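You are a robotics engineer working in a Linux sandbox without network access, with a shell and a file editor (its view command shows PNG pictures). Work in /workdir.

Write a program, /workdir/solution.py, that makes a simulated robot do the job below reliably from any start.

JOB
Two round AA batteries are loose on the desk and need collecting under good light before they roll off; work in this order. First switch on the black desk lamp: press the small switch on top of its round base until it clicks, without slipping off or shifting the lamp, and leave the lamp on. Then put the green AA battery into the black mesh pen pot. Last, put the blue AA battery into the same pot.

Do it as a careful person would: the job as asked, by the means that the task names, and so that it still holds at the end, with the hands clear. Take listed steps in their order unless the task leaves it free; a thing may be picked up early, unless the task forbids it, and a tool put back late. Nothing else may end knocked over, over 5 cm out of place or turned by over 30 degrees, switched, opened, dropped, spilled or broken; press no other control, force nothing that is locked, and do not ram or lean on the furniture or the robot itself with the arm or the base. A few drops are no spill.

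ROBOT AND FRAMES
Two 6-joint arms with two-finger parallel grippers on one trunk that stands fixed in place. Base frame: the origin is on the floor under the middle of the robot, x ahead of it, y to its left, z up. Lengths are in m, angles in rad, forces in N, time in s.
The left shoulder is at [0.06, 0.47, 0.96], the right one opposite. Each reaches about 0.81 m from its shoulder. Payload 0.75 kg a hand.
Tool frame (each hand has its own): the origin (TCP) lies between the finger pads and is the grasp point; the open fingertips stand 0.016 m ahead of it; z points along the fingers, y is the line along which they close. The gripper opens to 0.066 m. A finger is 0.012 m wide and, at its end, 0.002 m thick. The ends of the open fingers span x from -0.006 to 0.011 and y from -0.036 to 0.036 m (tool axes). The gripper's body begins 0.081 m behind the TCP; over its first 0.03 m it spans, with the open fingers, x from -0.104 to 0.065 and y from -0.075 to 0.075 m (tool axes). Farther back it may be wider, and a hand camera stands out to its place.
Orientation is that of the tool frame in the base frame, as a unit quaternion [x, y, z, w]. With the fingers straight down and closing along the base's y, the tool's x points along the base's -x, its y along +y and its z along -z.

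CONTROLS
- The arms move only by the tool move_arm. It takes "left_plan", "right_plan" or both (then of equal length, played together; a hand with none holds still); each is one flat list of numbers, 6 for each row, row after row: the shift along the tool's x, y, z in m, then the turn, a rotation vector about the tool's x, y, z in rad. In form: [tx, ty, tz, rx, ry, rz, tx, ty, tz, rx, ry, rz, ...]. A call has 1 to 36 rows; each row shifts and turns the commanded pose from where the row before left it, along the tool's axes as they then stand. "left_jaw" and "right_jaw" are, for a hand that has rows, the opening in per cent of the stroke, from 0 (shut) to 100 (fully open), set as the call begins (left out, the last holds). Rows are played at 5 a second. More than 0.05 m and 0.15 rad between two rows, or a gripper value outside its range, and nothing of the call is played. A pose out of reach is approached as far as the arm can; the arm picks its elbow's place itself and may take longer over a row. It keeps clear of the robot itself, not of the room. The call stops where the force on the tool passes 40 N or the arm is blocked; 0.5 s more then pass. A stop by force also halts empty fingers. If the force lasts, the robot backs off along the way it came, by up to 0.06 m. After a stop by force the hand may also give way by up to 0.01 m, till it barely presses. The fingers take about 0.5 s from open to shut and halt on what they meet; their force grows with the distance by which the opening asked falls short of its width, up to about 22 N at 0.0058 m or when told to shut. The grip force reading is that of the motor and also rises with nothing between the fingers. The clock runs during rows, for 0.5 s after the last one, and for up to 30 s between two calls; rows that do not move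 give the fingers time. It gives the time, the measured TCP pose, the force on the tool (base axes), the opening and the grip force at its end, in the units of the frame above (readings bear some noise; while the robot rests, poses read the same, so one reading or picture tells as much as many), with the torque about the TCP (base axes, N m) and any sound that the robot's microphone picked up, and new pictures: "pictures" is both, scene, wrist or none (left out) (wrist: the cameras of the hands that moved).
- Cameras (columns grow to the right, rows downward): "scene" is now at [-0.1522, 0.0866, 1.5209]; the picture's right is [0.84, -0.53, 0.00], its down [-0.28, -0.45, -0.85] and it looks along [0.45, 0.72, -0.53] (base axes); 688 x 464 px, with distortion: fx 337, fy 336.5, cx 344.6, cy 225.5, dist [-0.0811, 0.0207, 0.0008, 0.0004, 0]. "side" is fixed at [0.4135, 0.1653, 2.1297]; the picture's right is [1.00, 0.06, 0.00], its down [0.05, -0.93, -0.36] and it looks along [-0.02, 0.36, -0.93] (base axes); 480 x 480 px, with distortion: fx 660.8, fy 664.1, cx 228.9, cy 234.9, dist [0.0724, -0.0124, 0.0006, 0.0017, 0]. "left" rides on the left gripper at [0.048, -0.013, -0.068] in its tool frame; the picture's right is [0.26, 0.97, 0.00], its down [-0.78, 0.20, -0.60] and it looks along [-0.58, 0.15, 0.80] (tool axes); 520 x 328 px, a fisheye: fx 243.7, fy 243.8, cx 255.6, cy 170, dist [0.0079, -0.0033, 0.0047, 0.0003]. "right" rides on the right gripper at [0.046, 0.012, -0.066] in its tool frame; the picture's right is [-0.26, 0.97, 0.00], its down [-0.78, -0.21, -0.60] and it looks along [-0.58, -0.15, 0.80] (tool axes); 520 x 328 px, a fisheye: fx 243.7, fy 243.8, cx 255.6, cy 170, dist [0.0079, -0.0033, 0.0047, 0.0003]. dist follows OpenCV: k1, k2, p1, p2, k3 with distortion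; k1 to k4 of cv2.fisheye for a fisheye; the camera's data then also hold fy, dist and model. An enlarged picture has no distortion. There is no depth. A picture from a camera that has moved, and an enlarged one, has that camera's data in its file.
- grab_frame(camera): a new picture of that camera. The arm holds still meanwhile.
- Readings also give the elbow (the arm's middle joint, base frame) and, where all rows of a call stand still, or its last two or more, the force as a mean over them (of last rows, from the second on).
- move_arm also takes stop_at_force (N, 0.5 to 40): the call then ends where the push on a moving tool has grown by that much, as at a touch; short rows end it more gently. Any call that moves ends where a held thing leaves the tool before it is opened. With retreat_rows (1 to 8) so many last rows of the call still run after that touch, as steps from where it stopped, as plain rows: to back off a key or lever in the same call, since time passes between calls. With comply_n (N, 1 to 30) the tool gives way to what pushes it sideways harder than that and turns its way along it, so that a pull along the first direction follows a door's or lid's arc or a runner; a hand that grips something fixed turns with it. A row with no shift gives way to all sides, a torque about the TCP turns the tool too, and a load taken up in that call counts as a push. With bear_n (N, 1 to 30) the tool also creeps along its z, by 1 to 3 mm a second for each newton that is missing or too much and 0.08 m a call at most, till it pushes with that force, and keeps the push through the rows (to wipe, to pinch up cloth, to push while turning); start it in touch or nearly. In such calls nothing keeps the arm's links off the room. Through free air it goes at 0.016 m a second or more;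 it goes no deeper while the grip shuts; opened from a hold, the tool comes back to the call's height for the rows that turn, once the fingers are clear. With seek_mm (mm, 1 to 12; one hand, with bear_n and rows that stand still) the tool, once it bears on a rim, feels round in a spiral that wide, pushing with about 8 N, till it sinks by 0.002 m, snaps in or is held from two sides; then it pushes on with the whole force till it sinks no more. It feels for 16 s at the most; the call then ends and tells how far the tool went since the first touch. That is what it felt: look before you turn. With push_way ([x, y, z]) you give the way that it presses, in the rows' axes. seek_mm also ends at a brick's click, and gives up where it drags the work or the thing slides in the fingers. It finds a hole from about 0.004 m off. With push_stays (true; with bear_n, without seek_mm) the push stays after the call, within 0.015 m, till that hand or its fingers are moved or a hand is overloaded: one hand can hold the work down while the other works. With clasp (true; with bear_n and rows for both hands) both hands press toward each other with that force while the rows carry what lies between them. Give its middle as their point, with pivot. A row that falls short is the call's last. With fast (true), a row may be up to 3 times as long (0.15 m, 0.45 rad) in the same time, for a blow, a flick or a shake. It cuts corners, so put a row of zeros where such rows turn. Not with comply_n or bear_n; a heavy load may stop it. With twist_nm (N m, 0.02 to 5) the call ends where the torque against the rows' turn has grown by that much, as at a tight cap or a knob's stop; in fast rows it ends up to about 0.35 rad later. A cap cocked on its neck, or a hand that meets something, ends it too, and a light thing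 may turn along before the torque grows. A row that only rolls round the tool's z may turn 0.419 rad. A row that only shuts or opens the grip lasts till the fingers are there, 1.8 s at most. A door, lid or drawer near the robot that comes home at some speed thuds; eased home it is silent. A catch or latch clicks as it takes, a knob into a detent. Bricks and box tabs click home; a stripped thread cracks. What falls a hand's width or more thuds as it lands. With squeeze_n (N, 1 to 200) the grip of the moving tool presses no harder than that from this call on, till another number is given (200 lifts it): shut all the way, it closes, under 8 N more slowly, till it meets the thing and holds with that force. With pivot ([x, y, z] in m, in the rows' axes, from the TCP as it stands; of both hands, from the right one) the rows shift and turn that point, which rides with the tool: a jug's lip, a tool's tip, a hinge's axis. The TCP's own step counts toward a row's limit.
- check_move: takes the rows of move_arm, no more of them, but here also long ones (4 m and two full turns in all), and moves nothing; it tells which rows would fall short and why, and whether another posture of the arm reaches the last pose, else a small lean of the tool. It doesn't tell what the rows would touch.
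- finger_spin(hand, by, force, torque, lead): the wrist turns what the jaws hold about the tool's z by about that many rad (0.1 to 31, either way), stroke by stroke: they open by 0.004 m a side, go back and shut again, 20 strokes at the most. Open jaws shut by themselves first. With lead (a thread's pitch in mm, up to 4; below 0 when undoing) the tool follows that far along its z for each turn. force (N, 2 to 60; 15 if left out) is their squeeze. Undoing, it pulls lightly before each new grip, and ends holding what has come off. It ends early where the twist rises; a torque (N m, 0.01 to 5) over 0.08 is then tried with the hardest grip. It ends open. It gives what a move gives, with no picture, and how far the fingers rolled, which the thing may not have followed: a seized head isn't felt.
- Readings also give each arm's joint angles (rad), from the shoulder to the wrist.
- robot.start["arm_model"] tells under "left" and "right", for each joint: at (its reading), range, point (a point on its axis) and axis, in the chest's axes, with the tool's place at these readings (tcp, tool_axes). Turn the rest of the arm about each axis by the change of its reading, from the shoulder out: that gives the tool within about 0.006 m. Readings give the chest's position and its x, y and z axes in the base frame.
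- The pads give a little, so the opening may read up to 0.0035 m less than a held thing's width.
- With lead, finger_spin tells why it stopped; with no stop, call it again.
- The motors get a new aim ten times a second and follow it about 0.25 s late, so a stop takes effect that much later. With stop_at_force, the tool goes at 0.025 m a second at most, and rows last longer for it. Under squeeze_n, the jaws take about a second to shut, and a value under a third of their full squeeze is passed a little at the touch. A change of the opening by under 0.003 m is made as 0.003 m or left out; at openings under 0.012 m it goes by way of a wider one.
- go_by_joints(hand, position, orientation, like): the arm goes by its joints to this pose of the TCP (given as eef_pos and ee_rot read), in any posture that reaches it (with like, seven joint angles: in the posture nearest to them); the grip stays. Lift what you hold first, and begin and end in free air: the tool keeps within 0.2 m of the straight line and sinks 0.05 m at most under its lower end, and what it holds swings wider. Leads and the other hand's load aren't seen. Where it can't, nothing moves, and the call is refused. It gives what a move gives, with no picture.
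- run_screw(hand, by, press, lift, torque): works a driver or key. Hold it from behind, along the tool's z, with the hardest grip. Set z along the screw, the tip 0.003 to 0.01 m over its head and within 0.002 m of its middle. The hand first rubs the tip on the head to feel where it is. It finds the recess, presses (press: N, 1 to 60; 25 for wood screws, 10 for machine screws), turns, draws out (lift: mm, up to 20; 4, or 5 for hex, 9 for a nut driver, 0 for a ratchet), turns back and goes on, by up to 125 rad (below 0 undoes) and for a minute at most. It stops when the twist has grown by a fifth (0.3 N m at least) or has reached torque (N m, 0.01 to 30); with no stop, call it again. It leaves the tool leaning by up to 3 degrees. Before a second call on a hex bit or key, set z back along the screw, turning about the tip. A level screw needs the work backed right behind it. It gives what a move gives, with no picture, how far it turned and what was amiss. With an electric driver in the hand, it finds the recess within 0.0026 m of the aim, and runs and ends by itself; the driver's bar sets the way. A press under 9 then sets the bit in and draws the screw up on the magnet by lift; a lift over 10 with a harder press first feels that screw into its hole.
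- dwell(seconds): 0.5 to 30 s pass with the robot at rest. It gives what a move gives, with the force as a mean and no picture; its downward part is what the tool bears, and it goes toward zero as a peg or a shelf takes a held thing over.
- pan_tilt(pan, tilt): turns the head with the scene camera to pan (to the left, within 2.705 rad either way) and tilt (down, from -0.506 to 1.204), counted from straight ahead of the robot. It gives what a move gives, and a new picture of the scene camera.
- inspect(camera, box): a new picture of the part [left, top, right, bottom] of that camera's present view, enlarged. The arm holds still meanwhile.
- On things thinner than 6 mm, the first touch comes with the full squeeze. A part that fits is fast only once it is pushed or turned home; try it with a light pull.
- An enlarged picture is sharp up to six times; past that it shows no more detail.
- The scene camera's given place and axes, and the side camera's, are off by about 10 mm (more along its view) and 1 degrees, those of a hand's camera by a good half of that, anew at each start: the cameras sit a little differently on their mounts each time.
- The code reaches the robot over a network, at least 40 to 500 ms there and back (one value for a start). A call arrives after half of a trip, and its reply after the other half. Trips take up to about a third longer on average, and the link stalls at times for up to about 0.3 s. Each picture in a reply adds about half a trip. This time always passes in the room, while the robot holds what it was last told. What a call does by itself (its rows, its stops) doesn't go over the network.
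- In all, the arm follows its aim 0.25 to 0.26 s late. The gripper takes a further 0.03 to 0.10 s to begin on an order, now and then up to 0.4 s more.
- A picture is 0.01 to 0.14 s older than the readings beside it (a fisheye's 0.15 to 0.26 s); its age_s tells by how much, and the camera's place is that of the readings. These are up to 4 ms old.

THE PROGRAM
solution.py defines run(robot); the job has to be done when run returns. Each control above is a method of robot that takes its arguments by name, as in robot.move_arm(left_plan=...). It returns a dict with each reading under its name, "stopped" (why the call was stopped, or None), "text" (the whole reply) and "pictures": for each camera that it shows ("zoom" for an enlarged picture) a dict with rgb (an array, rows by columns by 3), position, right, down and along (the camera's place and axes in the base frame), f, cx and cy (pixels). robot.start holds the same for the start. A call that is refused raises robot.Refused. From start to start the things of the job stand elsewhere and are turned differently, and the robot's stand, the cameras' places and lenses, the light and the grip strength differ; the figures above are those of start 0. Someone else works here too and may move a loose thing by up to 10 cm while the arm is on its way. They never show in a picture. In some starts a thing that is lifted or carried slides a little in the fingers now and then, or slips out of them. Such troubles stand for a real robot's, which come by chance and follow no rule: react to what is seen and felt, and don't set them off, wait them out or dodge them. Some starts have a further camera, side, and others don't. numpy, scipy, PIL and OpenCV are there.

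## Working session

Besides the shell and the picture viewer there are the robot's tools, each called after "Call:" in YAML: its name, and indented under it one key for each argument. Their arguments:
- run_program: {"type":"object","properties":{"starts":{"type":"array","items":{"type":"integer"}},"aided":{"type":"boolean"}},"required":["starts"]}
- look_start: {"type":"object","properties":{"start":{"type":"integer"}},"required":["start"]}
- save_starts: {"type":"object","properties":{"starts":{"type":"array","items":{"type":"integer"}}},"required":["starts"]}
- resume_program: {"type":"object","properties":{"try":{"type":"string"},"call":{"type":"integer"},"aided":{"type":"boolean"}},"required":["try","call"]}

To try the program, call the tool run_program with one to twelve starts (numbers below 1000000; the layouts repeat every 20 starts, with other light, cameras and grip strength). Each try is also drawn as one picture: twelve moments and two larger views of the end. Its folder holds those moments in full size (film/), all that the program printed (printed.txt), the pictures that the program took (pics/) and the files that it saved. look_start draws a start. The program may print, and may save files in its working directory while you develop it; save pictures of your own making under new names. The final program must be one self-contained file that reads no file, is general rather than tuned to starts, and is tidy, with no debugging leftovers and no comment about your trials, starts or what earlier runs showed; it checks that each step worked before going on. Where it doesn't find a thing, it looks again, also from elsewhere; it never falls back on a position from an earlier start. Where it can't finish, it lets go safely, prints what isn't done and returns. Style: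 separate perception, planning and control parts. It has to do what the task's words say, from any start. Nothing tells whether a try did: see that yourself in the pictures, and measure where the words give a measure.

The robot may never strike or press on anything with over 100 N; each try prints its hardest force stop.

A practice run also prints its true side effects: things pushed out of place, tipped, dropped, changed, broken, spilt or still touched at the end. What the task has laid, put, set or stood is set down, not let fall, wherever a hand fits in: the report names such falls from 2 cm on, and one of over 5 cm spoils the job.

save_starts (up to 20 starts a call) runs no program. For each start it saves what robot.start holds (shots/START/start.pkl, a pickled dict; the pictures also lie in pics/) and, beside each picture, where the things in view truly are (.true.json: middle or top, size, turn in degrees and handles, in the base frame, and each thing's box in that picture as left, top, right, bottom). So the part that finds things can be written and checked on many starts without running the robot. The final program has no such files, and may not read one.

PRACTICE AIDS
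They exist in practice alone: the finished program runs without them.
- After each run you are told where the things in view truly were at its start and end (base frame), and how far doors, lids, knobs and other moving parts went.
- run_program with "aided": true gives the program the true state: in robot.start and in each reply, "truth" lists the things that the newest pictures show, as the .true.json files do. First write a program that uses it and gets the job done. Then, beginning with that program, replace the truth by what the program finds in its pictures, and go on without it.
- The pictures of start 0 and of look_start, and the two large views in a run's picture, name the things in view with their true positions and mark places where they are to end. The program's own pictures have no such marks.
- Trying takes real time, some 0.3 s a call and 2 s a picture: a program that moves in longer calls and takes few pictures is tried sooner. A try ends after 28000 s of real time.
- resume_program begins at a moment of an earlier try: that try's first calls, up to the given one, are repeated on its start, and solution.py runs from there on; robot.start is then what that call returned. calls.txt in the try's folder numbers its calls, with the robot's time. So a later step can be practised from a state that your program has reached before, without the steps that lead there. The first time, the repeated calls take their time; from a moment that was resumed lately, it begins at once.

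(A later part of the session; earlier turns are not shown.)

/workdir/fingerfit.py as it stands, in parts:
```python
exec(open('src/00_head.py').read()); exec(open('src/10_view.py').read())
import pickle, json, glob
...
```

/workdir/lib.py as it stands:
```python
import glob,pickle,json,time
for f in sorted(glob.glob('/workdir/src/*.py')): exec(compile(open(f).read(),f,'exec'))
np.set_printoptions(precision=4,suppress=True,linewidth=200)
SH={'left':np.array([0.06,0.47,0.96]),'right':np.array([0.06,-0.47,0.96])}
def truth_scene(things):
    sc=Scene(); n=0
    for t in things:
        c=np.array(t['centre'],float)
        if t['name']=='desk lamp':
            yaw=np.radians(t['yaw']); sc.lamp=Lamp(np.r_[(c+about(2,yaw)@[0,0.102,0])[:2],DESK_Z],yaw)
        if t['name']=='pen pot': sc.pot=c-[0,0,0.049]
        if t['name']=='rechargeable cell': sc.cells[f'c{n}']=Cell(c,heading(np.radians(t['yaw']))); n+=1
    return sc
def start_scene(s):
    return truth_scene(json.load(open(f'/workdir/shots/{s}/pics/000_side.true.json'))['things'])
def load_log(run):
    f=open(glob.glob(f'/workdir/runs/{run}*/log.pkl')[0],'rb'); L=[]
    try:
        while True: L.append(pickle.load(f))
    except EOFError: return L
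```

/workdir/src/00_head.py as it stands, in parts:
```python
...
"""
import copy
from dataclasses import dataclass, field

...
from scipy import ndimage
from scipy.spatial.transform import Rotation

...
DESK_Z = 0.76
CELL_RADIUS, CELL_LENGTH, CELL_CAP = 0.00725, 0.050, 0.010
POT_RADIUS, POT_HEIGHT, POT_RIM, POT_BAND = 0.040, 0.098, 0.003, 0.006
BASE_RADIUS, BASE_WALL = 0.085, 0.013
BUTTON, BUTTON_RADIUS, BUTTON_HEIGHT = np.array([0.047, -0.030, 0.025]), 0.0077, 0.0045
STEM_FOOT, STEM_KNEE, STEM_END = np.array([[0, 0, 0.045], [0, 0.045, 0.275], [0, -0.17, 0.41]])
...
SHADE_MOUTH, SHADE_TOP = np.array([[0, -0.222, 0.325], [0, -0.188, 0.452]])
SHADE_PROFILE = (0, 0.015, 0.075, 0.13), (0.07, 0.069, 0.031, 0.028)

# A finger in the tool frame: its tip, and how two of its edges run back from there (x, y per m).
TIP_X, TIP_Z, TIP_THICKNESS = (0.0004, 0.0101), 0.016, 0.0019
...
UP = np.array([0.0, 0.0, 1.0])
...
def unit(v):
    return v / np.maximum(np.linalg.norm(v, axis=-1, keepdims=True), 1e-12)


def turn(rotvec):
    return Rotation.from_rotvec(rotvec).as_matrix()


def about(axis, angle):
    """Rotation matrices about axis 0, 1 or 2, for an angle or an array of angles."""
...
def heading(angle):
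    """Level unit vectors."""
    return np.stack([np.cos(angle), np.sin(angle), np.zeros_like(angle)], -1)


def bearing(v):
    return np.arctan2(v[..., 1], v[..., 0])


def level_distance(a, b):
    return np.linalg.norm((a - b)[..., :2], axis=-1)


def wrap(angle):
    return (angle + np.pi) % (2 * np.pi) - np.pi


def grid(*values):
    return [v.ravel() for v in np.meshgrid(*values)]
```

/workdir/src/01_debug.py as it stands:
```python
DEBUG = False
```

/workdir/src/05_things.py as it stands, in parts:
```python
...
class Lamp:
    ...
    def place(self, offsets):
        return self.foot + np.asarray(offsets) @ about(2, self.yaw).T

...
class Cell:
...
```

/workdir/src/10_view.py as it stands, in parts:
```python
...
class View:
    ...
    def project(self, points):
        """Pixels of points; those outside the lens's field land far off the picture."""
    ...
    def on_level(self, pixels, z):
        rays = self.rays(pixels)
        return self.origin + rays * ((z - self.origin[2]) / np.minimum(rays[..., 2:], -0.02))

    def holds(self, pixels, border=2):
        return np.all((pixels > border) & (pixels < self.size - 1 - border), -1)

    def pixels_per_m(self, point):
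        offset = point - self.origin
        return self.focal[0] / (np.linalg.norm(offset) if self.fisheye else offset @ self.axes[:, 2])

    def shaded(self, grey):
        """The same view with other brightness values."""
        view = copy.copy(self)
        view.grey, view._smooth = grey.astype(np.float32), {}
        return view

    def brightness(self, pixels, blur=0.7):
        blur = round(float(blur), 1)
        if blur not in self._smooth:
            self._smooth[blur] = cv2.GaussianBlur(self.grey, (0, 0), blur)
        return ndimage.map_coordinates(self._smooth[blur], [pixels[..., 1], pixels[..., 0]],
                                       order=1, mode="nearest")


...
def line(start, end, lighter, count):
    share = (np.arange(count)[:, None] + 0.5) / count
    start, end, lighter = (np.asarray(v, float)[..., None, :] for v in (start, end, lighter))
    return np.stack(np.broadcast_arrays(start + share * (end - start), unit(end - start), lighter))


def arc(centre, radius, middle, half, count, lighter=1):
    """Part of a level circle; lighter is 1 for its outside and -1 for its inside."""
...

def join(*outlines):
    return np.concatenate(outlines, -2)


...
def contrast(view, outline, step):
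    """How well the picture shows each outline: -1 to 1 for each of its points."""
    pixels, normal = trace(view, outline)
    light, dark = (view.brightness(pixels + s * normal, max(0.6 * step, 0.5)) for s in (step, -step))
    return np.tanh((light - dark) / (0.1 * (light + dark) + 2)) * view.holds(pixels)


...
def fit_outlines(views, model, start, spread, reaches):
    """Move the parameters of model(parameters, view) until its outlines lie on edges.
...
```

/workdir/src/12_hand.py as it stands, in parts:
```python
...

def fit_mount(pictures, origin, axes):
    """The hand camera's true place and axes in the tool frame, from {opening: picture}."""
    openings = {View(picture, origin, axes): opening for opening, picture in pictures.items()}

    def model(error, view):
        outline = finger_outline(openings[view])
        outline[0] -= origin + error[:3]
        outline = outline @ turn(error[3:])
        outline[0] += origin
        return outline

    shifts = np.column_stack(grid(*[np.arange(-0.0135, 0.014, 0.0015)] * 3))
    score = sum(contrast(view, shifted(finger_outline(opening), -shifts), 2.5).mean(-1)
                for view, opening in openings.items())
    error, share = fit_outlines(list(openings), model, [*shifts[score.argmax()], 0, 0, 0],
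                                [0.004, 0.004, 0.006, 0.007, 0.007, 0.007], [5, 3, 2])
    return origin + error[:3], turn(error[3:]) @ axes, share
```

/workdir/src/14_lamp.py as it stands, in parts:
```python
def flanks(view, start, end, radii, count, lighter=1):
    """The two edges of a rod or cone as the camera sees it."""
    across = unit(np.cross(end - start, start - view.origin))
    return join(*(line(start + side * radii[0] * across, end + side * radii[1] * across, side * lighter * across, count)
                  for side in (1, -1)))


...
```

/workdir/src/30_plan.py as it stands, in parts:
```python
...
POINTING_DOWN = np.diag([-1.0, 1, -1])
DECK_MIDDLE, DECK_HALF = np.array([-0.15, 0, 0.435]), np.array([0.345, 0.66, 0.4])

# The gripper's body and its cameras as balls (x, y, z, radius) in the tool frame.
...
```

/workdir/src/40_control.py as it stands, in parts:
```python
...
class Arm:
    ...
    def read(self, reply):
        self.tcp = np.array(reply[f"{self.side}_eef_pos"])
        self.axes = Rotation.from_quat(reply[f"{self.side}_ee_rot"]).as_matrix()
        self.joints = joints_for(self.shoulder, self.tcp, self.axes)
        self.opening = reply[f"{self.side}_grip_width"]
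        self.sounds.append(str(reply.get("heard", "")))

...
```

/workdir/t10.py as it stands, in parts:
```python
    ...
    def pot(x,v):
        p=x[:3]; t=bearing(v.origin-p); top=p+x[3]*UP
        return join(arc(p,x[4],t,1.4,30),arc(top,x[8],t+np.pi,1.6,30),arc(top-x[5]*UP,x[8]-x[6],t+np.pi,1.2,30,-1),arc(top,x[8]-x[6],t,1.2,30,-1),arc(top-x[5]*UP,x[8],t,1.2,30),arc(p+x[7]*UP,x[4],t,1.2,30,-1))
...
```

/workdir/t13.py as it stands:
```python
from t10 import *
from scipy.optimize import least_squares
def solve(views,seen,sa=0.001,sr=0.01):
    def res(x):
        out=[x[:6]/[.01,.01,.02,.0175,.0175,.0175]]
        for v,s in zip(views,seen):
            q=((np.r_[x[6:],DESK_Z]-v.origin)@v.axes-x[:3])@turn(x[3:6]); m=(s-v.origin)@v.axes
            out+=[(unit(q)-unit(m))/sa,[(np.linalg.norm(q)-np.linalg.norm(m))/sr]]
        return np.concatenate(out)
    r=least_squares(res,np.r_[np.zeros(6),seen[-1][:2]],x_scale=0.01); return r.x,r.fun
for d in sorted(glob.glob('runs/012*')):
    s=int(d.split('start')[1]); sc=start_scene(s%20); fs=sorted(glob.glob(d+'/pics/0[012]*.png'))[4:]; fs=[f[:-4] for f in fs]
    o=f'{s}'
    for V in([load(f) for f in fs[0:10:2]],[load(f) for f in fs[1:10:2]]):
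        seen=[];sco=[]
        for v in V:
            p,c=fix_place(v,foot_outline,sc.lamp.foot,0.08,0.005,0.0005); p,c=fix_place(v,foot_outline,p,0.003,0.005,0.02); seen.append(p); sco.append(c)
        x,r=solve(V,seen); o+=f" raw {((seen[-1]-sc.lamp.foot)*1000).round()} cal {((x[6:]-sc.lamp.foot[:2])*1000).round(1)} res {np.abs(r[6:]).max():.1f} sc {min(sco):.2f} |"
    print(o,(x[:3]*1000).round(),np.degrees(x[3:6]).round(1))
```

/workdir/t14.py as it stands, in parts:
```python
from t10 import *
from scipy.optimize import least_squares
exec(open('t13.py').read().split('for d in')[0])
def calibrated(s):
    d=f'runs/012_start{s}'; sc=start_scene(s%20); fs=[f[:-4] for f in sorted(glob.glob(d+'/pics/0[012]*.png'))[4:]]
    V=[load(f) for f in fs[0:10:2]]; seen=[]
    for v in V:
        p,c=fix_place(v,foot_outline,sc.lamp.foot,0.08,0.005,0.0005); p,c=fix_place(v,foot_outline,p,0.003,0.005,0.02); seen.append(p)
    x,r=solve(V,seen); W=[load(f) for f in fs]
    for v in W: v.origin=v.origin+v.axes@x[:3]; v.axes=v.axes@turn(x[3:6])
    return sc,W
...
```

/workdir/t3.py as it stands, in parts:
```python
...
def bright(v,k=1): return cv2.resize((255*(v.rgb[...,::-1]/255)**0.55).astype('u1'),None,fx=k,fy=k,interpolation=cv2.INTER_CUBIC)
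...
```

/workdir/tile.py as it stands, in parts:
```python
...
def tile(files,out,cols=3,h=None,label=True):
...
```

View /workdir/t.png

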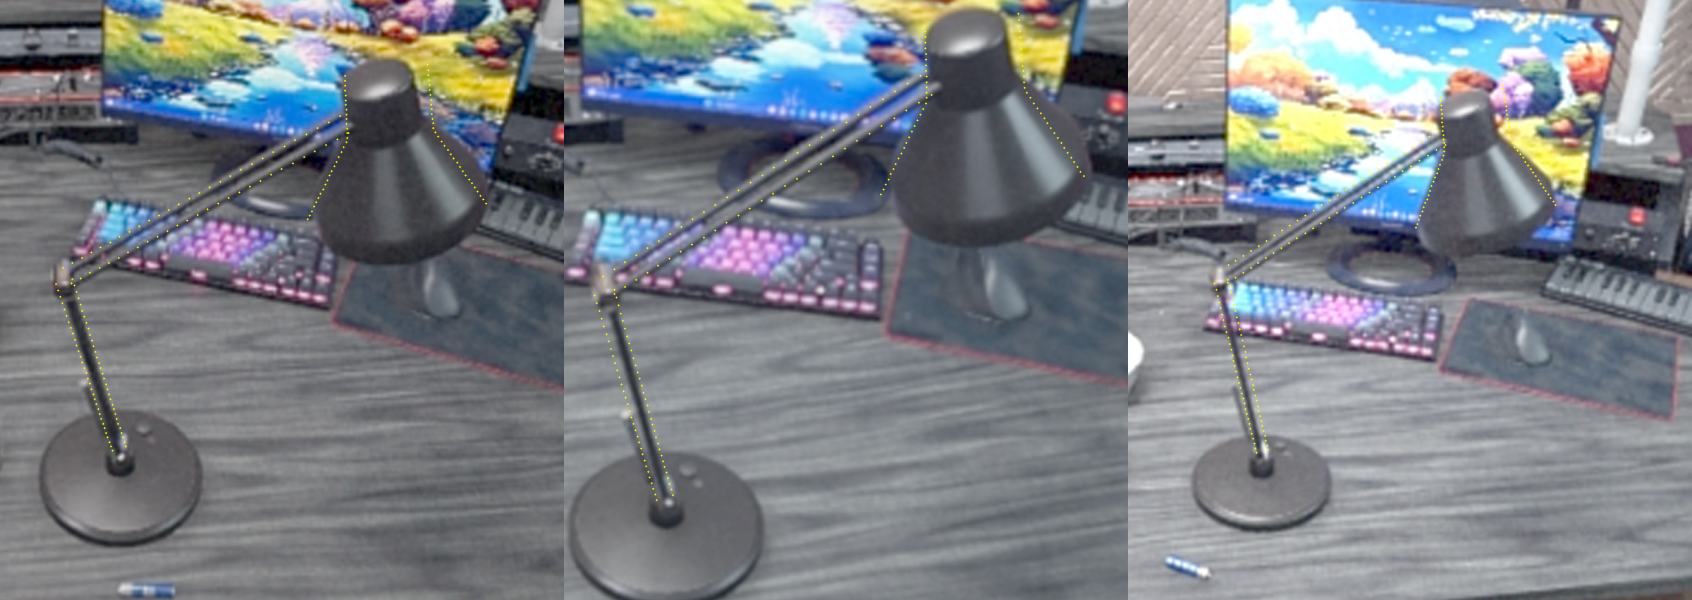

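```bash
cd /workdir && cat > t15.py <<'E'
from t14 import *
for s in(56,57,40,44):
    sc,W=calibrated(s); v=W[8]
    for dy in (-9,-6,-3,0,3,6,12,18,24):
        lamp=Lamp(sc.lamp.foot,sc.lamp.yaw+np.radians(dy))
        foot, knee, end, mouth, top = lamp.place([STEM_FOOT, STEM_KNEE, STEM_END, SHADE_MOUTH, SHADE_TOP]); heights, radii = SHADE_PROFILE
        waist = mouth + unit(top - mouth) * heights[2]
        P=(flanks(v, foot, knee, (0.007, 0.007), 32), flanks(v, knee, end, (0.007, 0.007), 28),flanks(v, mouth, waist, (radii[0], radii[2]), 18), flanks(v, waist, top, radii[2:], 14))
        print(s,dy,[round(float(contrast(v,o,0.007*v.pixels_per_m(knee)).mean()),2) for o in P],end=' | ' if dy not in(-3,6,24) else '\n')
E
python3 t15.py
```

```text
56 -9 [0.78, 0.41, 0.07, 0.58] | 56 -6 [0.79, 0.33, 0.03, 0.74] | 56 -3 [0.8, 0.18, 0.04, 0.82]
56 0 [0.83, 0.18, -0.04, 0.84] | 56 3 [0.84, 0.2, -0.06, 0.89] | 56 6 [0.85, 0.19, -0.04, 0.94]
56 12 [0.89, 0.23, 0.28, 0.73] | 56 18 [0.89, 0.23, 0.26, 0.04] | 56 24 [0.89, 0.12, 0.09, -0.03]
57 -9 [0.75, 0.14, -0.36, 0.37] | 57 -6 [0.77, 0.02, -0.27, 0.47] | 57 -3 [0.78, -0.03, -0.3, 0.63]
57 0 [0.79, -0.02, -0.42, 0.75] | 57 3 [0.8, -0.01, -0.41, 0.66] | 57 6 [0.82, -0.0, -0.37, 0.24]
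57 12 [0.84, 0.14, 0.13, -0.27] | 57 18 [0.85, 0.28, 0.77, 0.32] | 57 24 [0.84, 0.3, 0.6, 0.38]
40 -9 [0.58, 0.22, 0.68, 0.52] | 40 -6 [0.61, 0.28, 0.86, 0.52] | 40 -3 [0.62, 0.3, 0.91, 0.56]
40 0 [0.64, 0.29, 0.96, 0.66] | 40 3 [0.64, 0.14, 0.91, 0.87] | 40 6 [0.64, -0.07, 0.72, 0.97]
40 12 [0.64, -0.31, -0.04, 0.76] | 40 18 [0.57, -0.25, -0.03, -0.3] | 40 24 [0.48, 0.04, 0.34, -0.25]
44 -9 [0.74, 0.07, -0.3, 0.3] | 44 -6 [0.75, -0.0, -0.11, 0.44] | 44 -3 [0.77, 0.0, -0.05, 0.49]
44 0 [0.78, -0.01, -0.22, 0.52] | 44 3 [0.8, -0.0, -0.17, 0.42] | 44 6 [0.8, 0.05, 0.04, 0.17]
44 12 [0.83, 0.25, 0.15, -0.23] | 44 18 [0.86, 0.27, 0.32, 0.33] | 44 24 [0.86, 0.24, 0.56, 0.36]
```

```bash
cd /workdir && cat > t16.py <<'E'
from t14 import *
def tint(view, ch):
    rgb=cv2.GaussianBlur(view.rgb,(0,0),0.6); own=rgb[...,ch]; return (own-np.delete(rgb,ch,2).max(2))/(own+15)
ims=[]
for s in(40,44,49,52,53,55,56,57,59,60):
    sc,W=calibrated(s); v=W[8]; o=str(s)
    for k,(c,z) in enumerate(zip(sc.cells.values(),W[11:13])):
        u=v.project(c.middle).round().astype(int); w=z.project(c.middle).round().astype(int)
        T=[tint(v,ch) for ch in(1,2)]; j=np.argmax([t[u[1]-8:u[1]+9,u[0]-8:u[0]+9].max() for t in T]); t=T[j]
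        Z=tint(z,j+1); o+=f" | {'gb'[j]} wide max {t[u[1]-8:u[1]+9,u[0]-8:u[0]+9].max():.2f} n>.15 {(t[u[1]-12:u[1]+13,u[0]-12:u[0]+13]>.15).sum()} zoom max {Z.max():.2f} bg {np.median(Z):.2f} {np.percentile(Z,90):.2f}"
        ims.append(cv2.resize(bright(v)[u[1]-16:u[1]+16,u[0]-16:u[0]+16],(190,190),interpolation=cv2.INTER_NEAREST)); ims.append(bright(z)[w[1]-95:w[1]+95,w[0]-95:w[0]+95])
    print(o)
tile(ims,'t.png',8)
E
python3 t16.py
```

```text
40 | g wide max 0.35 n>.15 40 zoom max 0.50 bg -0.03 -0.00 | b wide max 0.36 n>.15 55 zoom max 0.52 bg 0.03 0.06
44 | g wide max 0.38 n>.15 67 zoom max 0.48 bg -0.02 0.00 | b wide max 0.35 n>.15 99 zoom max 0.52 bg 0.02 0.04
49 | g wide max 0.37 n>.15 87 zoom max 0.47 bg -0.07 -0.05 | b wide max 0.47 n>.15 111 zoom max 0.52 bg 0.06 0.08
52 | g wide max 0.31 n>.15 44 zoom max 0.49 bg -0.04 -0.02 | b wide max 0.39 n>.15 88 zoom max 0.52 bg 0.04 0.07
53 | g wide max 0.41 n>.15 70 zoom max 0.51 bg -0.02 -0.01 | b wide max 0.43 n>.15 81 zoom max 0.47 bg -0.02 0.00
55 | g wide max 0.40 n>.15 90 zoom max 0.53 bg -0.01 0.00 | b wide max 0.44 n>.15 89 zoom max 0.47 bg -0.01 0.00
56 | g wide max 0.35 n>.15 74 zoom max 0.49 bg -0.02 -0.01 | b wide max 0.42 n>.15 77 zoom max 0.49 bg 0.01 0.03
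57 | g wide max 0.35 n>.15 114 zoom max 0.48 bg -0.03 -0.02 | b wide max 0.42 n>.15 88 zoom max 0.50 bg 0.03 0.05
59 | g wide max 0.38 n>.15 77 zoom max 0.49 bg -0.06 -0.03 | b wide max 0.43 n>.15 114 zoom max 0.52 bg 0.06 0.08
60 | g wide max 0.39 n>.15 57 zoom max 0.49 bg -0.04 -0.02 | b wide max 0.49 n>.15 95 zoom max 0.51 bg 0.05 0.07
```

View /workdir/t.png

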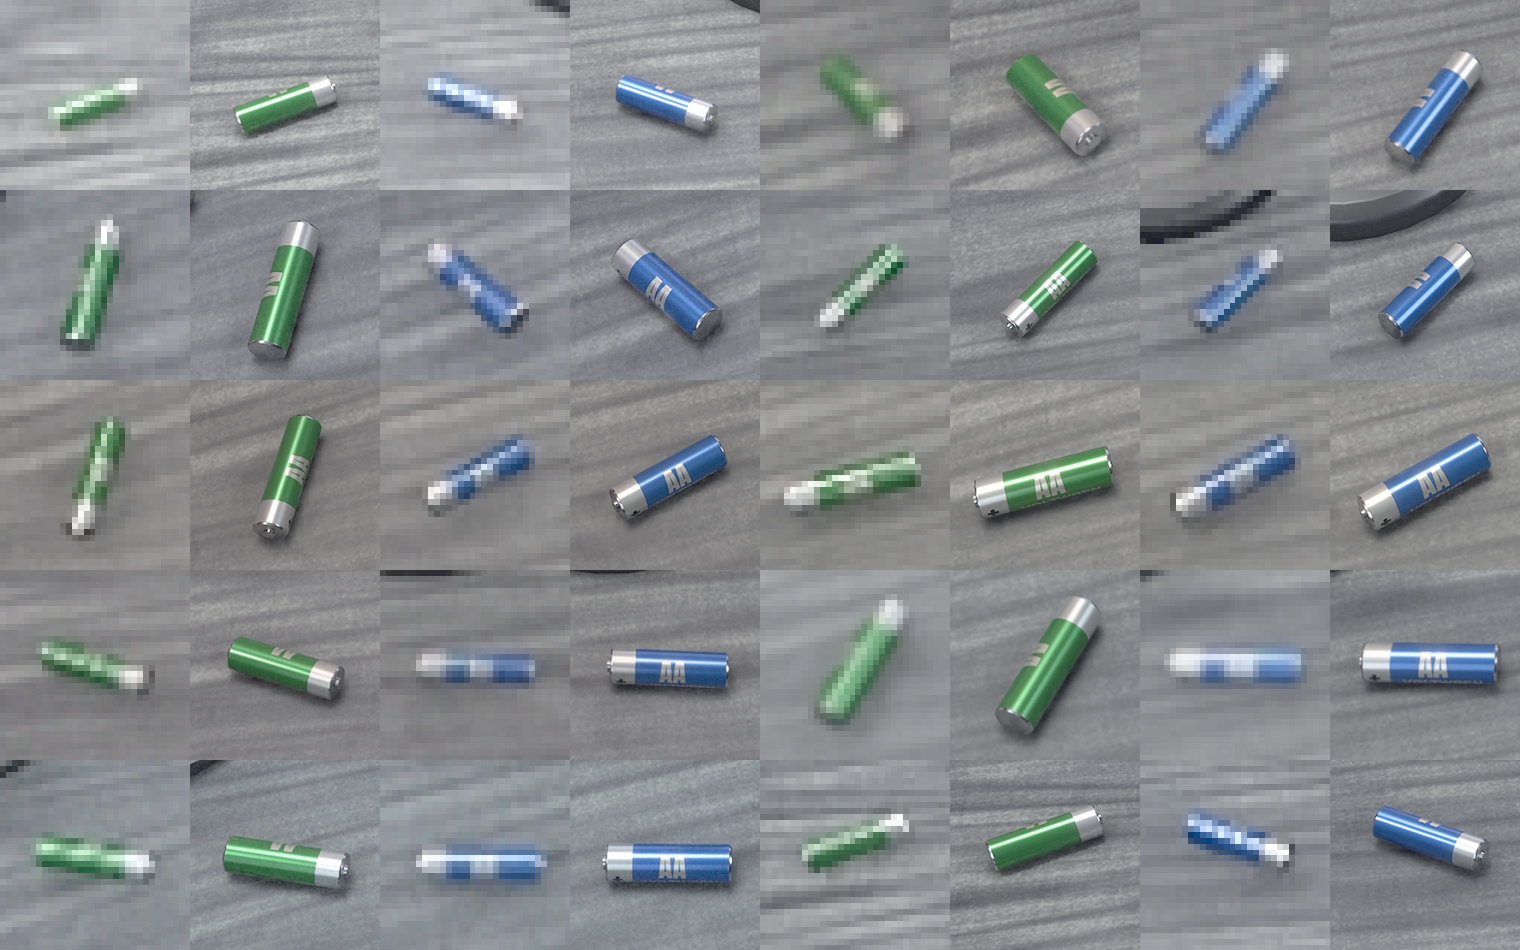

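```bash
cd /workdir && python3 - <<'E'
p='src/10_view.py'; s=open(p).read()
s=s.replace('''    def shaded(self, grey):
        """The same view with other brightness values."""
        view = copy.copy(self)
        view.grey, view._smooth = grey.astype(np.float32), {}
        return view

''','')
s=s.replace('''def join(*outlines):''','''def flanks(view, start, end, radius, count):
    """The two edges of a dark rod as the camera sees it."""
    across = unit(np.cross(end - start, start - view.origin))
    return join(*(line(start + radius * side, end + radius * side, side, count) for side in (across, -across)))


def join(*outlines):''')
s=s.rstrip('\n')+'''


def best_places(view, model, places, step, count=1):
    """The places, well apart, where model(places, view) fits best; each with its score."""
    score = np.concatenate([contrast(view, model(part, view), step).mean(-1)
                            for part in np.array_split(places, len(places) // 3000 + 1)])
    found = []
    for _ in range(count):
        found.append((places[score.argmax()], float(score.max())))
        score = np.where(level_distance(places, found[-1][0]) < 0.03, -1, score)
    return found


def fix_place(view, model, guess, doubt, detail, height_doubt=0.0005):
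    """Place and score of a thing that lies within doubt of guess, its edges detail or more apart."""
    scale = view.pixels_per_m(guess)
    step = max(detail / 2 * scale, 1.0)
    shifts = np.arange(-doubt, doubt, max(0.8 * step / scale, doubt / 50))
    (place, _), = best_places(view, model, guess + np.column_stack(grid(shifts, shifts, [0])), step)
    place, _ = fit_outlines([view], model, place, [0.004, 0.004, height_doubt], [2 * step, 1.2 * step + 1, 2])
    return place, float(contrast(view, model(place, view), step).mean())


def desk_places(view, shoulders):
    """Places on the desk that are in the picture and within an arm's reach."""
    places = np.column_stack(grid(np.arange(-0.2, 0.85, 0.005), np.arange(-1.25, 1.25, 0.005), [DESK_Z]))
    return places[within_reach(places, shoulders) & view.holds(view.project(places))]


def within_reach(places, shoulders):
    beside_deck = np.any(np.abs(places - DECK_MIDDLE)[..., :2] > DECK_HALF[:2], -1)
    return beside_deck & (np.min([level_distance(places, s) for s in shoulders.values()], 0) < REACH)


'''
open(p,'w').write(s)
p='src/00_head.py'; s=open(p).read()
s=s.replace("import copy\n","").replace("from scipy.spatial","from scipy.optimize import least_squares\nfrom scipy.spatial")
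s=s.replace("CELL_RADIUS, CELL_LENGTH, CELL_CAP = 0.00725, 0.050, 0.010","CELL_RADIUS, CELL_LENGTH, CELL_CAP = 0.00725, 0.050, 0.011\nCOLOUR_CHANNELS = {\"green\": 1, \"blue\": 2}")
s=s.replace("# A finger in the tool frame","# The robot's own deck, and how far from a shoulder the desk can be reached.\nDECK_MIDDLE, DECK_HALF = np.array([-0.15, 0, 0.435]), np.array([0.345, 0.66, 0.4])\nREACH = 0.74\n\n# A finger in the tool frame")
open(p,'w').write(s)
p='src/30_plan.py'; s=open(p).read()
s=s.replace("DECK_MIDDLE, DECK_HALF = np.array([-0.15, 0, 0.435]), np.array([0.345, 0.66, 0.4])\n","")
open(p,'w').write(s)
p='src/12_hand.py'; s=open(p).read()
s=s.replace("def fit_mount(","def fit_hand_mount(")
s=s.rstrip('\n')+'''


def fit_head_mount(views, feet):
    """The shift and turn of the head camera on its mount with which all views agree on one foot."""
    seen = [(foot - view.origin) @ view.axes for view, foot in zip(views, feet)]

    def misfit(x):
        parts = [x[:6] / [0.01, 0.01, 0.02, 0.018, 0.018, 0.018]]
        for view, offset in zip(views, seen):
            expected = ((np.array([*x[6:], DESK_Z]) - view.origin) @ view.axes - x[:3]) @ turn(x[3:6])
            parts += [(unit(expected) - unit(offset)) / 0.001,
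                      [(np.linalg.norm(expected) - np.linalg.norm(offset)) / 0.01]]
        return np.concatenate(parts)

    x = least_squares(misfit, [0] * 6 + list(feet[0][:2]), x_scale=0.01, loss="soft_l1", f_scale=2).x
    return x[:3], turn(x[3:6])


'''
open(p,'w').write(s)
E
cat > src/14_lamp.py <<'E'
def foot_outline(foot, view):
    toward = bearing(view.origin - foot)
    return join(arc(foot, BASE_RADIUS, toward, 1.5, 20),
                arc(foot + BASE_WALL * UP, BASE_RADIUS, toward + np.pi, 1.5, 20))


def button_outline(top, view):
    toward = bearing(view.origin - top)
    return join(arc(top - BUTTON_HEIGHT * UP, BUTTON_RADIUS, toward, 1.35, 20),
                arc(top - 0.0005 * UP, BUTTON_RADIUS, toward, 1.3, 20, -1),
                arc(top, BUTTON_RADIUS, toward + np.pi, 1.3, 12, -1))


def stem_scores(view, foot, yaws):
    """How well the picture shows the lamp's stem and the top of its shade, for each yaw."""
    root, knee, mouth, top = (foot + about(2, yaws) @ part for part in (STEM_FOOT, STEM_KNEE, SHADE_MOUTH, SHADE_TOP))
    outline = join(flanks(view, root, knee, 0.007, 12), flanks(view, (mouth + 2 * top) / 3, top, 0.027, 5))
    return contrast(view, outline, 0.007 * view.pixels_per_m(foot)).mean(-1)


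def find_foot(view, places):
    """The lamp's foot: a dark disc with a stem on it. None if there is none."""
    yaws = np.radians(np.arange(0, 360, 5))
    score, foot = max(((score + stem_scores(view, foot, yaws).max(), foot)
                       for foot, score in best_places(view, foot_outline, places, 1.5, count=3)), key=lambda f: f[0])
    if DEBUG: print('foot', round(score, 2))
    return foot if score > 1.1 else None


def fit_lamp(wide, close, guess):
    """The lamp, turned as its button and its stem tell. None if the close view does not show it."""
    foot, score = fix_place(close, foot_outline, guess, 0.02, 0.005)
    yaws = np.radians(np.arange(-180, 180, 0.5))
    button_scores = contrast(close, button_outline(foot + about(2, yaws) @ BUTTON, close), 1.5).mean(-1)
    scores = button_scores + stem_scores(wide, foot, yaws)
    if DEBUG: print('lamp', round(score, 2), button_scores[scores.argmax()].round(2), scores.max().round(2), scores[np.abs(wrap(yaws - yaws[scores.argmax()])) > 0.2].max().round(2))
    return Lamp(foot, yaws[scores.argmax()]) if score > 0.5 else None


def warmth(view, lamp):
    """How much redder than blue the desk is under the shade, compared with the desk on the far side."""
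    patch = np.column_stack(grid(*[np.linspace(-0.07, 0.07, 15)] * 2, [0]))
    values = []
    for middle in (SHADE_MOUTH * [1, 1, 0], SHADE_MOUTH * [1, -1, 0]):
        pixels = view.project(lamp.place(middle + patch - [0.05, 0, 0]))
        column, row = pixels[view.holds(pixels)].round().astype(int).T
        red, _, blue = view.rgb[row, column].T
        values.append(np.median((red - blue) / (red + blue + 1)) if len(red) else np.nan)
    return values[0] - values[1]


def rim_outline(pot, view):
    """The outer and the inner edge of the dark band round the pot's mouth."""
    top, under = pot + POT_HEIGHT * UP, pot + (POT_HEIGHT - POT_BAND) * UP
    toward = bearing(view.origin - pot)
    near = np.arccos(np.minimum(POT_RADIUS / level_distance(view.origin, pot), 0.5))
    inner = POT_RADIUS - POT_RIM
    return join(arc(under, POT_RADIUS, toward, near, 14), arc(top, POT_RADIUS, toward + np.pi, np.pi - near, 16),
                arc(top, inner, toward, near, 14, -1), arc(under, inner, toward + np.pi, np.pi - near, 16, -1))


def pot_outline(pot, view):
    toward = bearing(view.origin - pot)
    return join(rim_outline(pot, view), flanks(view, pot, pot + POT_HEIGHT * UP, POT_RADIUS - 0.001, 10),
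                arc(pot, POT_RADIUS, toward, 1.4, 16), arc(pot + POT_BAND * UP, POT_RADIUS, toward, 1.0, 8, -1))


E
cat > src/16_cell.py <<'E'
def colour_mask(view, colour):
    rgb = cv2.GaussianBlur(view.rgb, (0, 0), 0.6)
    own, others = rgb[..., COLOUR_CHANNELS[colour]], np.delete(rgb, COLOUR_CHANNELS[colour], 2).max(2)
    return own - others > 0.2 * (own + 15)


def colour_patches(view, colour, scale):
    """The pixels of each patch of a colour that could be a cell, at scale pixels a metre."""
    mask = colour_mask(view, colour)
    if scale > 1000:
        mask = ndimage.binary_opening(mask, np.ones((3, 3)))
    labels = ndimage.label(ndimage.maximum_filter(mask, 2 * int(0.003 * scale) + 3))[0] * mask
    patches = [np.argwhere(labels[box] == label)[:, ::-1] + [box[1].start, box[0].start]
               for label, box in enumerate(ndimage.find_objects(labels), 1)]
    return [patch for patch in patches if 5e-5 < len(patch) / scale ** 2 < 3e-3]


def cell_surface(view, middle, axis, stations, half_angle):
    """Pixels of the side of a cell that faces the camera, at stations along its axis."""
    across = unit(np.cross(axis, view.origin - middle))
    along, angle = (v[:, None] for v in grid(stations, np.linspace(-half_angle, half_angle, 13)))
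    return view.project(middle + along * axis
                        + CELL_RADIUS * (np.cos(angle) * np.cross(across, axis) + np.sin(angle) * across))


def fit_sleeve(view, patch, guess, normal, doubt):
    """Slide and turn a coloured sleeve in a plane until it covers the patch; also the misfit in m."""
    directions = heading(np.linspace(0, 2 * np.pi, 24, endpoint=False))[:, :2].T
    extent = (patch @ directions).max(0) + 0.3
    ends, side = np.array([-0.5, 0.5]) * (CELL_LENGTH - CELL_CAP), np.cross(normal, guess.axis)

    def moved(x):
        return Cell(guess.middle + x[0] * guess.axis + x[1] * side, turn(x[2] * normal) @ guess.axis)

    def misses(x):
        sleeve = moved(x)
        pixels = cell_surface(view, sleeve.middle, sleeve.axis, ends, 1.45)
        return ((pixels @ directions).max(0) - extent) / view.pixels_per_m(guess.middle)

    x = least_squares(lambda x: np.r_[misses(x) / 0.002, x / doubt], np.zeros(3), x_scale=[0.002, 0.002, 0.1]).x
    return moved(x), float(np.sqrt(np.mean(misses(x) ** 2)))


def with_cap(view, sleeve):
    """The whole cell, its axis toward the metal cap, which is the end with more shine."""
    stations = (CELL_LENGTH - CELL_CAP) / 2 + np.linspace(0.15, 0.75, 5) * CELL_CAP
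    shine = [view.brightness(cell_surface(view, sleeve.middle, end * sleeve.axis, stations, 1.0)) for end in (1, -1)]
    shine = [values.mean() + 2 * values.std() for values in shine]
    if DEBUG: print('   shine', np.round(shine))
    axis = sleeve.axis if shine[0] > shine[1] else -sleeve.axis
    return Cell(sleeve.middle + CELL_CAP / 2 * axis, axis)


def lies_on_grey(view, cell):
    pixels = view.project(cell.middle + 0.036 * heading(np.linspace(0, 2 * np.pi, 40)))
    column, row = np.clip(pixels.round().astype(int), 0, view.size - 1).T
    rgb = view.rgb[row, column]
    return np.mean(np.ptp(rgb, axis=1) / (rgb.max(1) + 15) < 0.42) > 0.85


def lying_cells(view, colour, near, tolerance):
    """Cells of a colour on the level of the point near, the closest to it first."""
    found = []
    for patch in colour_patches(view, colour, view.pixels_per_m(near)):
        points = view.on_level(patch, near[2])
        middle = points.mean(0)
        if level_distance(points, middle).max() > CELL_LENGTH or not view.holds(view.project(middle)):
            continue
        axis = unit(np.linalg.svd(points - middle, full_matrices=False)[2][0] * [1, 1, 0])
        sleeve, misfit = fit_sleeve(view, patch, Cell(middle, axis), UP, [0.02, 0.02, 2])
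        if DEBUG: print('  ', colour, sleeve.middle, round(misfit * 1000, 1), lies_on_grey(view, sleeve))
        if misfit < tolerance and lies_on_grey(view, sleeve):
            found.append(with_cap(view, sleeve))
    return sorted(found, key=lambda cell: level_distance(cell.middle, near))


def held_cell(view, colour, guess, closing):
    """The cell between the fingers, which may have slid across their closing line; None if unseen."""
    sleeve = Cell(guess.middle - CELL_CAP / 2 * guess.axis, guess.axis)
    patches = colour_patches(view, colour, view.pixels_per_m(sleeve.middle))
    fits = [fit_sleeve(view, patch, sleeve, closing, [0.01, 0.003, 0.25]) for patch in patches]
    fits = [fit for fit in fits if np.linalg.norm(fit[0].middle - sleeve.middle) < 0.02]
    sleeve, misfit = min(fits, key=lambda fit: fit[1], default=(None, np.inf))
    if DEBUG: print('   held', round(misfit * 1000, 1))
    return Cell(sleeve.middle + CELL_CAP / 2 * sleeve.axis, sleeve.axis) if misfit < 0.003 else None


def colour_in_pot(view, colour, pot):
    """The area of a colour that shows on the pot's floor, in square metres."""
    points = view.on_level(np.argwhere(colour_mask(view, colour))[:, ::-1], pot[2] + 0.012) \
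        if colour_mask(view, colour).any() else np.zeros((0, 3))
    return np.sum(level_distance(points, pot) < POT_RADIUS) / view.pixels_per_m(pot) ** 2


E
cat > t17.py <<'E'
from t14 import *
import lib
lib.DEBUG=True
for s in(40,44,49,52,53,55,56,57,59,60):
    sc,W=calibrated(s); v=W[8]; print('--',s); P=desk_places(v,SH)
    f=find_foot(v,P); l=fit_lamp(v,W[9],f); print('lamp err',((l.foot-sc.lamp.foot)*1000).round(),np.degrees(l.yaw-sc.lamp.yaw).round(1),'warm',warmth(v,l).round(3))
    C=best_places(v,pot_outline,P,1.0,3); p,c=fix_place(W[10],pot_outline,C[0][0],0.015,0.003); print('pot',[round(c,2) for _,c in C],round(c,2),((p-sc.pot)*1000).round())
    lib.DEBUG=False
    for colour in('green','blue'):
        F=[c for c in lying_cells(v,colour,sc.pot+CELL_RADIUS*UP,0.004) if within_reach(c.middle,SH)]
        k=np.argmin([level_distance(c.middle,F[0].middle) for c in sc.cells.values()]); T=list(sc.cells.values())[k]
        Z=lying_cells(W[11+k],colour,F[0].middle,0.002)[0]
        print(colour,len(F),[(((c.middle-T.middle)*1000).round(1)[:2],np.degrees(wrap(bearing(c.axis)-bearing(T.axis))).round().item()) for c in(F[0],Z)],end='; ')
    print(); lib.DEBUG=True
E
python3 t17.py
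```

```text
-- 40
foot 1.79
lamp 0.92 0.28 0.84 0.72
lamp err [-5. -5. -0.] 0.0 warm -0.015
pot [0.44, 0.27, 0.25] 0.49 [-8. -8. -0.]Traceback (most recent call last):
  File "/workdir/t17.py", line 11, in <module>
    k=np.argmin([level_distance(c.middle,F[0].middle) for c in sc.cells.values()]); T=list(sc.cells.values())[k]
                                         ~^^^
IndexError: list index out of range
```

```bash
cd /workdir && cat > t18.py <<'E'
from t14 import *
import lib
lib.DEBUG=True
sc,W=calibrated(40); v=W[8]
for colour in('green','blue'): lying_cells(v,colour,sc.pot+CELL_RADIUS*UP,0.004)
print(sc.cells)
tile([bright(W[8]),bright(W[9])],'t.png',2)
E
python3 t18.py
```

```text
   green [2.2288 1.0124 0.7672] 2.4 True
   shine [136. 140.]
   green [0.5389 1.1844 0.7672] 5.1 True
   green [0.3987 1.1286 0.7672] 5.9 True
   green [0.0378 1.5564 0.7673] 2.1 True
   shine [116. 180.]
   green [0.2815 1.0551 0.7673] 13.1 False
   green [0.2545 0.8187 0.7673] 5.4 True
   green [-0.2579  1.3556  0.7673] 5.2 False
   blue [1.7822 1.0836 0.7672] 2.3 True
   shine [186. 242.]
   blue [1.4265 1.032  0.7673] 2.6 False
   blue [1.1516 1.3609 0.7672] 3.1 False
   blue [1.0739 0.996  0.7673] 2.5 True
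   shine [39. 32.]
   blue [1.043  1.044  0.7673] 2.0 True
   shine [48. 16.]
   blue [0.6233 1.1905 0.7672] 4.8 True
   blue [0.9814 0.6299 0.7672] 7.0 True
   blue [1.1198 0.3499 0.7672] 5.9 True
   blue [1.0634 0.27   0.7672] 6.7 True
   blue [0.4022 0.5557 0.7673] 4.8 True
   blue [0.7362 0.0653 0.7672] 10.2 True
   blue [0.6993 0.0212 0.7673] 3.5 True
   shine [19. 24.]
   blue [ 0.6396 -0.0362  0.7672] 10.2 True
{'c0': Cell(middle=array([0.265, 0.822, 0.767]), axis=array([-0.9272,  0.3746,  0.    ])), 'c1': Cell(middle=array([0.411, 0.555, 0.767]), axis=array([-0.225 ,  0.9744,  0.    ]))}
```

View /workdir/t.png

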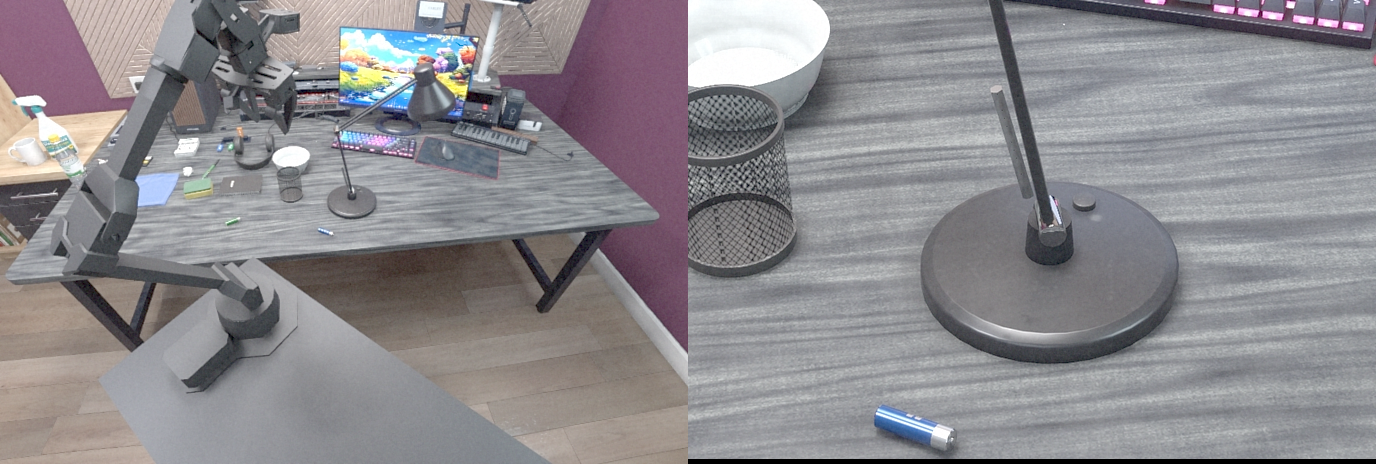

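```bash
cd /workdir && cat > t18.py <<'E'
from t14 import *
sc,W=calibrated(40); v=W[8]
for colour,c in zip(('green','blue'),sc.cells.values()):
    u=v.project(c.middle).round().astype(int); m=colour_mask(v,colour)[u[1]-5:u[1]+6,u[0]-12:u[0]+13]
    im=np.where(m,'#','.')
    for a,b in cell_surface(v,c.middle,c.axis,np.array([-.0195,.0195]),1.45).round().astype(int): im[b-u[1]+5,a-u[0]+12]='o' if not m[b-u[1]+5,a-u[0]+12] else '@'
    print('\n'.join(''.join(r) for r in im))
E
python3 t18.py
```

```text
.........................
.................oo......
..................o......
..................oo.....
...................o.....
......o......###...o.....
......o...######.........
......oo#######..........
......#@#####............
......#@##...............
.........................
.........................
......oo.................
......o..................
.....o...................
.....@#...........o......
.....@####.......oo......
......#######....o.......
........#######.o........
...........####.o........
................oo.......
.........................
```

```bash
cd /workdir && python3 - <<'E'
p='src/16_cell.py'; s=open(p).read()
s=s.replace("def lying_cells(view, colour, near, tolerance):","def lying_cells(view, colour, near):")
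s=s.replace("if misfit < tolerance and","if misfit < 0.0015 + 1.8 / view.pixels_per_m(middle) and")
s=s.replace("if level_distance(points, middle).max() > CELL_LENGTH or not view.holds(view.project(middle)):","if level_distance(points, middle).max() > CELL_LENGTH or level_distance(middle, near) > radius:")
s=s.replace("def lying_cells(view, colour, near):","def lying_cells(view, colour, near, radius):").replace('"""Cells of a colour on the level of the point near, the closest to it first."""','"""Cells of a colour within radius of the point near and on its level, the closest first."""')
open(p,'w').write(s)
s=open('t17.py').read().replace("CELL_RADIUS*UP,0.004)","CELL_RADIUS*UP,0.6)").replace("F[0].middle,0.002)[0]","F[0].middle,0.03)[0]").replace("k=np.argmin([level_distance(c.middle,F[0].middle) for c in sc.cells.values()]); T=list(sc.cells.values())[k]","k=int(colour=='blue'); T=list(sc.cells.values())[k]; print([(c.middle[:2].round(2)) for c in F if level_distance(c.middle,T.middle)>0.03],end=''); F.sort(key=lambda c:level_distance(c.middle,T.middle))")
open('t17.py','w').write(s)
E
python3 t17.py 2>&1 | sed 's/array//g'
```

```text
-- 40
foot 1.79
lamp 0.92 0.28 0.84 0.72
lamp err [-5. -5. -0.] 0.0 warm -0.015
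pot [0.44, 0.27, 0.25] 0.49 [-8. -8. -0.]
[]green 1 [(([-5. , -2.5]), -149.0), (([-3.6, -5.4]), -180.0)]; []blue 1 [(([-8.8, -4.8]), 166.0), (([-4.6, -4. ]), 178.0)]; 
-- 44
foot 1.59
lamp 0.92 0.47 0.89 0.5
lamp err [-7. -4. -0.] 1.0 warm -0.028
pot [0.56, 0.31, 0.3] 0.58 [-11.  -4.  -0.]
[([0.74, 0.36])]green 2 [(([-1.8, -2.1]), 177.0), (([-4.2, -4.1]), 179.0)]; []blue 1 [(([-3.1, -3. ]), -177.0), (([-5.2, -3.8]), -179.0)]; 
-- 49
foot 1.83
lamp 0.94 0.37 1.21 0.61
lamp err [-1. -0. -0.] 1.5 warm -0.015
pot [0.5, 0.32, 0.31] 0.57 [-4. -0. -0.]
[([0.69, 0.32])]green 2 [(([ 2.1, -0.3]), -179.0), (([ 0.3, -0.2]), -179.0)]; []blue 1 [(([1.4, 1.8]), 180.0), (([-0.5,  0.5]), 180.0)]; 
-- 52
foot 1.8
lamp 0.93 0.47 1.12 0.56
lamp err [-2. -1. -0.] 0.0 warm -0.024
pot [0.48, 0.3, 0.28] 0.43 [-3. -1.  0.]
[([0.69, 0.37])]Traceback (most recent call last):
  File "/workdir/t17.py", line 12, in <module>
    Z=lying_cells(W[11+k],colour,F[0].middle,0.03)[0]
      ~~~~~~~~~~~~~~~~~~~~~~~~~~~~~~~~~~~~~~~~~~~~^^^
IndexError: list index out of range
```

```bash
cd /workdir && sed -i 's/Z=lying_cells(W\[11+k\],colour,F\[0\].middle,0.03)\[0\]/z=min(W[11:13],key=lambda z:np.linalg.norm(z.project(T.middle)-z.size\/2)); Z=lying_cells(z,colour,F[0].middle,0.03); lib.DEBUG=not Z; Z=lying_cells(z,colour,F[0].middle,0.03); lib.DEBUG=False; Z=Z[0] if Z else F[0]/' t17.py && sed -i 's/button_outline(foot + about(2, yaws) @ BUTTON, close), 1.5)/button_outline(foot + about(2, yaws) @ BUTTON, close), 1.0)/' src/14_lamp.py && python3 t17.py 2>&1 | sed 's/array//g' | grep -v '^foot\|^--'
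```

```text
lamp 0.92 0.02 0.78 0.71
lamp err [-5. -5. -0.] 9.0 warm -0.014
pot [0.44, 0.27, 0.25] 0.49 [-8. -8. -0.]
[]green 1 [(([-5. , -2.5]), -149.0), (([-3.6, -5.4]), -180.0)]; []blue 1 [(([-8.8, -4.8]), 166.0), (([-4.6, -4. ]), 178.0)]; 
lamp 0.92 0.47 0.91 0.49
lamp err [-7. -4. -0.] 1.5 warm -0.026
pot [0.56, 0.31, 0.3] 0.58 [-11.  -4.  -0.]
[([0.74, 0.36])]green 2 [(([-1.8, -2.1]), 177.0), (([-4.2, -4.1]), 179.0)]; []blue 1 [(([-3.1, -3. ]), -177.0), (([-5.2, -3.8]), -179.0)]; 
lamp 0.94 0.64 1.28 0.61
lamp err [-1. -0. -0.] 0.5 warm -0.016
pot [0.5, 0.32, 0.31] 0.57 [-4. -0. -0.]
[([0.69, 0.32])]green 2 [(([ 2.1, -0.3]), -179.0), (([ 0.3, -0.2]), -179.0)]; []blue 1 [(([1.4, 1.8]), 180.0), (([-0.5,  0.5]), 180.0)]; 
lamp 0.93 0.43 1.08 0.56
lamp err [-2. -1. -0.] 0.0 warm -0.024
pot [0.48, 0.3, 0.28] 0.43 [-3. -1.  0.]
[([0.69, 0.37])]green 1 [(([270.6, 242.4]), 54.0), (([270.6, 242.4]), 54.0)]; []blue 1 [(([ 0.3, -0.4]), 179.0), (([-1.6, -0.8]), -179.0)]; 
lamp 0.94 0.47 1.16 0.68
lamp err [-0. -2. -0.] 2.0 warm -0.025
pot [0.52, 0.31, 0.29] 0.49 [-2. -1.  0.]
[([0.68, 0.37])]green 2 [(([ 2.3, -1.7]), -173.0), (([-0.2, -1.5]), -179.0)]; [([ 0.75, -0.44])]blue 2 [(([ 0.7, -1.3]), -179.0), (([-1. , -1.1]), -180.0)]; 
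lamp 0.95 0.6 1.3 0.68
lamp err [-3.  1. -0.] 1.0 warm -0.02
pot [0.53, 0.3, 0.29] 0.56 [-4.  1. -0.]
[]green 1 [(([-1.4,  1.6]), 176.0), (([-2.8,  1.2]), 179.0)]; [([ 0.8 , -0.45])]blue 2 [(([-2.1,  1.1]), 180.0), (([-2.7,  1. ]), 180.0)]; 
lamp 0.94 0.78 1.54 0.74
lamp err [-3. -2. -0.] 2.0 warm -0.019
pot [0.59, 0.28, 0.27] 0.58 [-2. -1.  0.]
[([0.69, 0.47])]green 2 [(([1.1, 3.2]), 177.0), (([-0.8,  0.2]), 179.0)]; []blue 1 [(([-1.5, -0.8]), -173.0), (([-1.2, -0.8]), -180.0)]; 
lamp 0.96 0.8 1.54 0.68
lamp err [ 0. -2. -0.] 0.5 warm -0.019
pot [0.5, 0.29, 0.27] 0.55 [-2. -1. -0.]
[([0.74, 0.37])]green 2 [(([ 2.4, -0.1]), -174.0), (([ 1.1, -1.4]), -178.0)]; []blue 1 [(([-0.9, -0. ]), -176.0), (([ 0.5, -0.6]), 180.0)]; 
lamp 0.93 0.16 0.75 0.7
lamp err [-3. -1. -0.] -1.0 warm -0.023
pot [0.51, 0.35, 0.3] 0.53 [-4. -1.  0.]
[([0.67, 0.37])]green 2 [(([-2.4,  2.2]), 175.0), (([-3.1, -0.1]), 179.0)]; []blue 1 [(([-2.1,  0.2]), -178.0), (([-3.2, -0.2]), 180.0)]; 
lamp 0.82 0.51 1.37 0.69
lamp err [ 9.  3. -0.] 0.0 warm -0.017
pot [0.51, 0.32, 0.24] 0.44 [ 6.  5. -0.]
[]green 1 [(([6.6, 9. ]), -164.0), (([7.1, 8. ]), 180.0)]; []blue 1 [(([7.4, 6.4]), 177.0), (([8.1, 4.2]), 178.0)]; 
```

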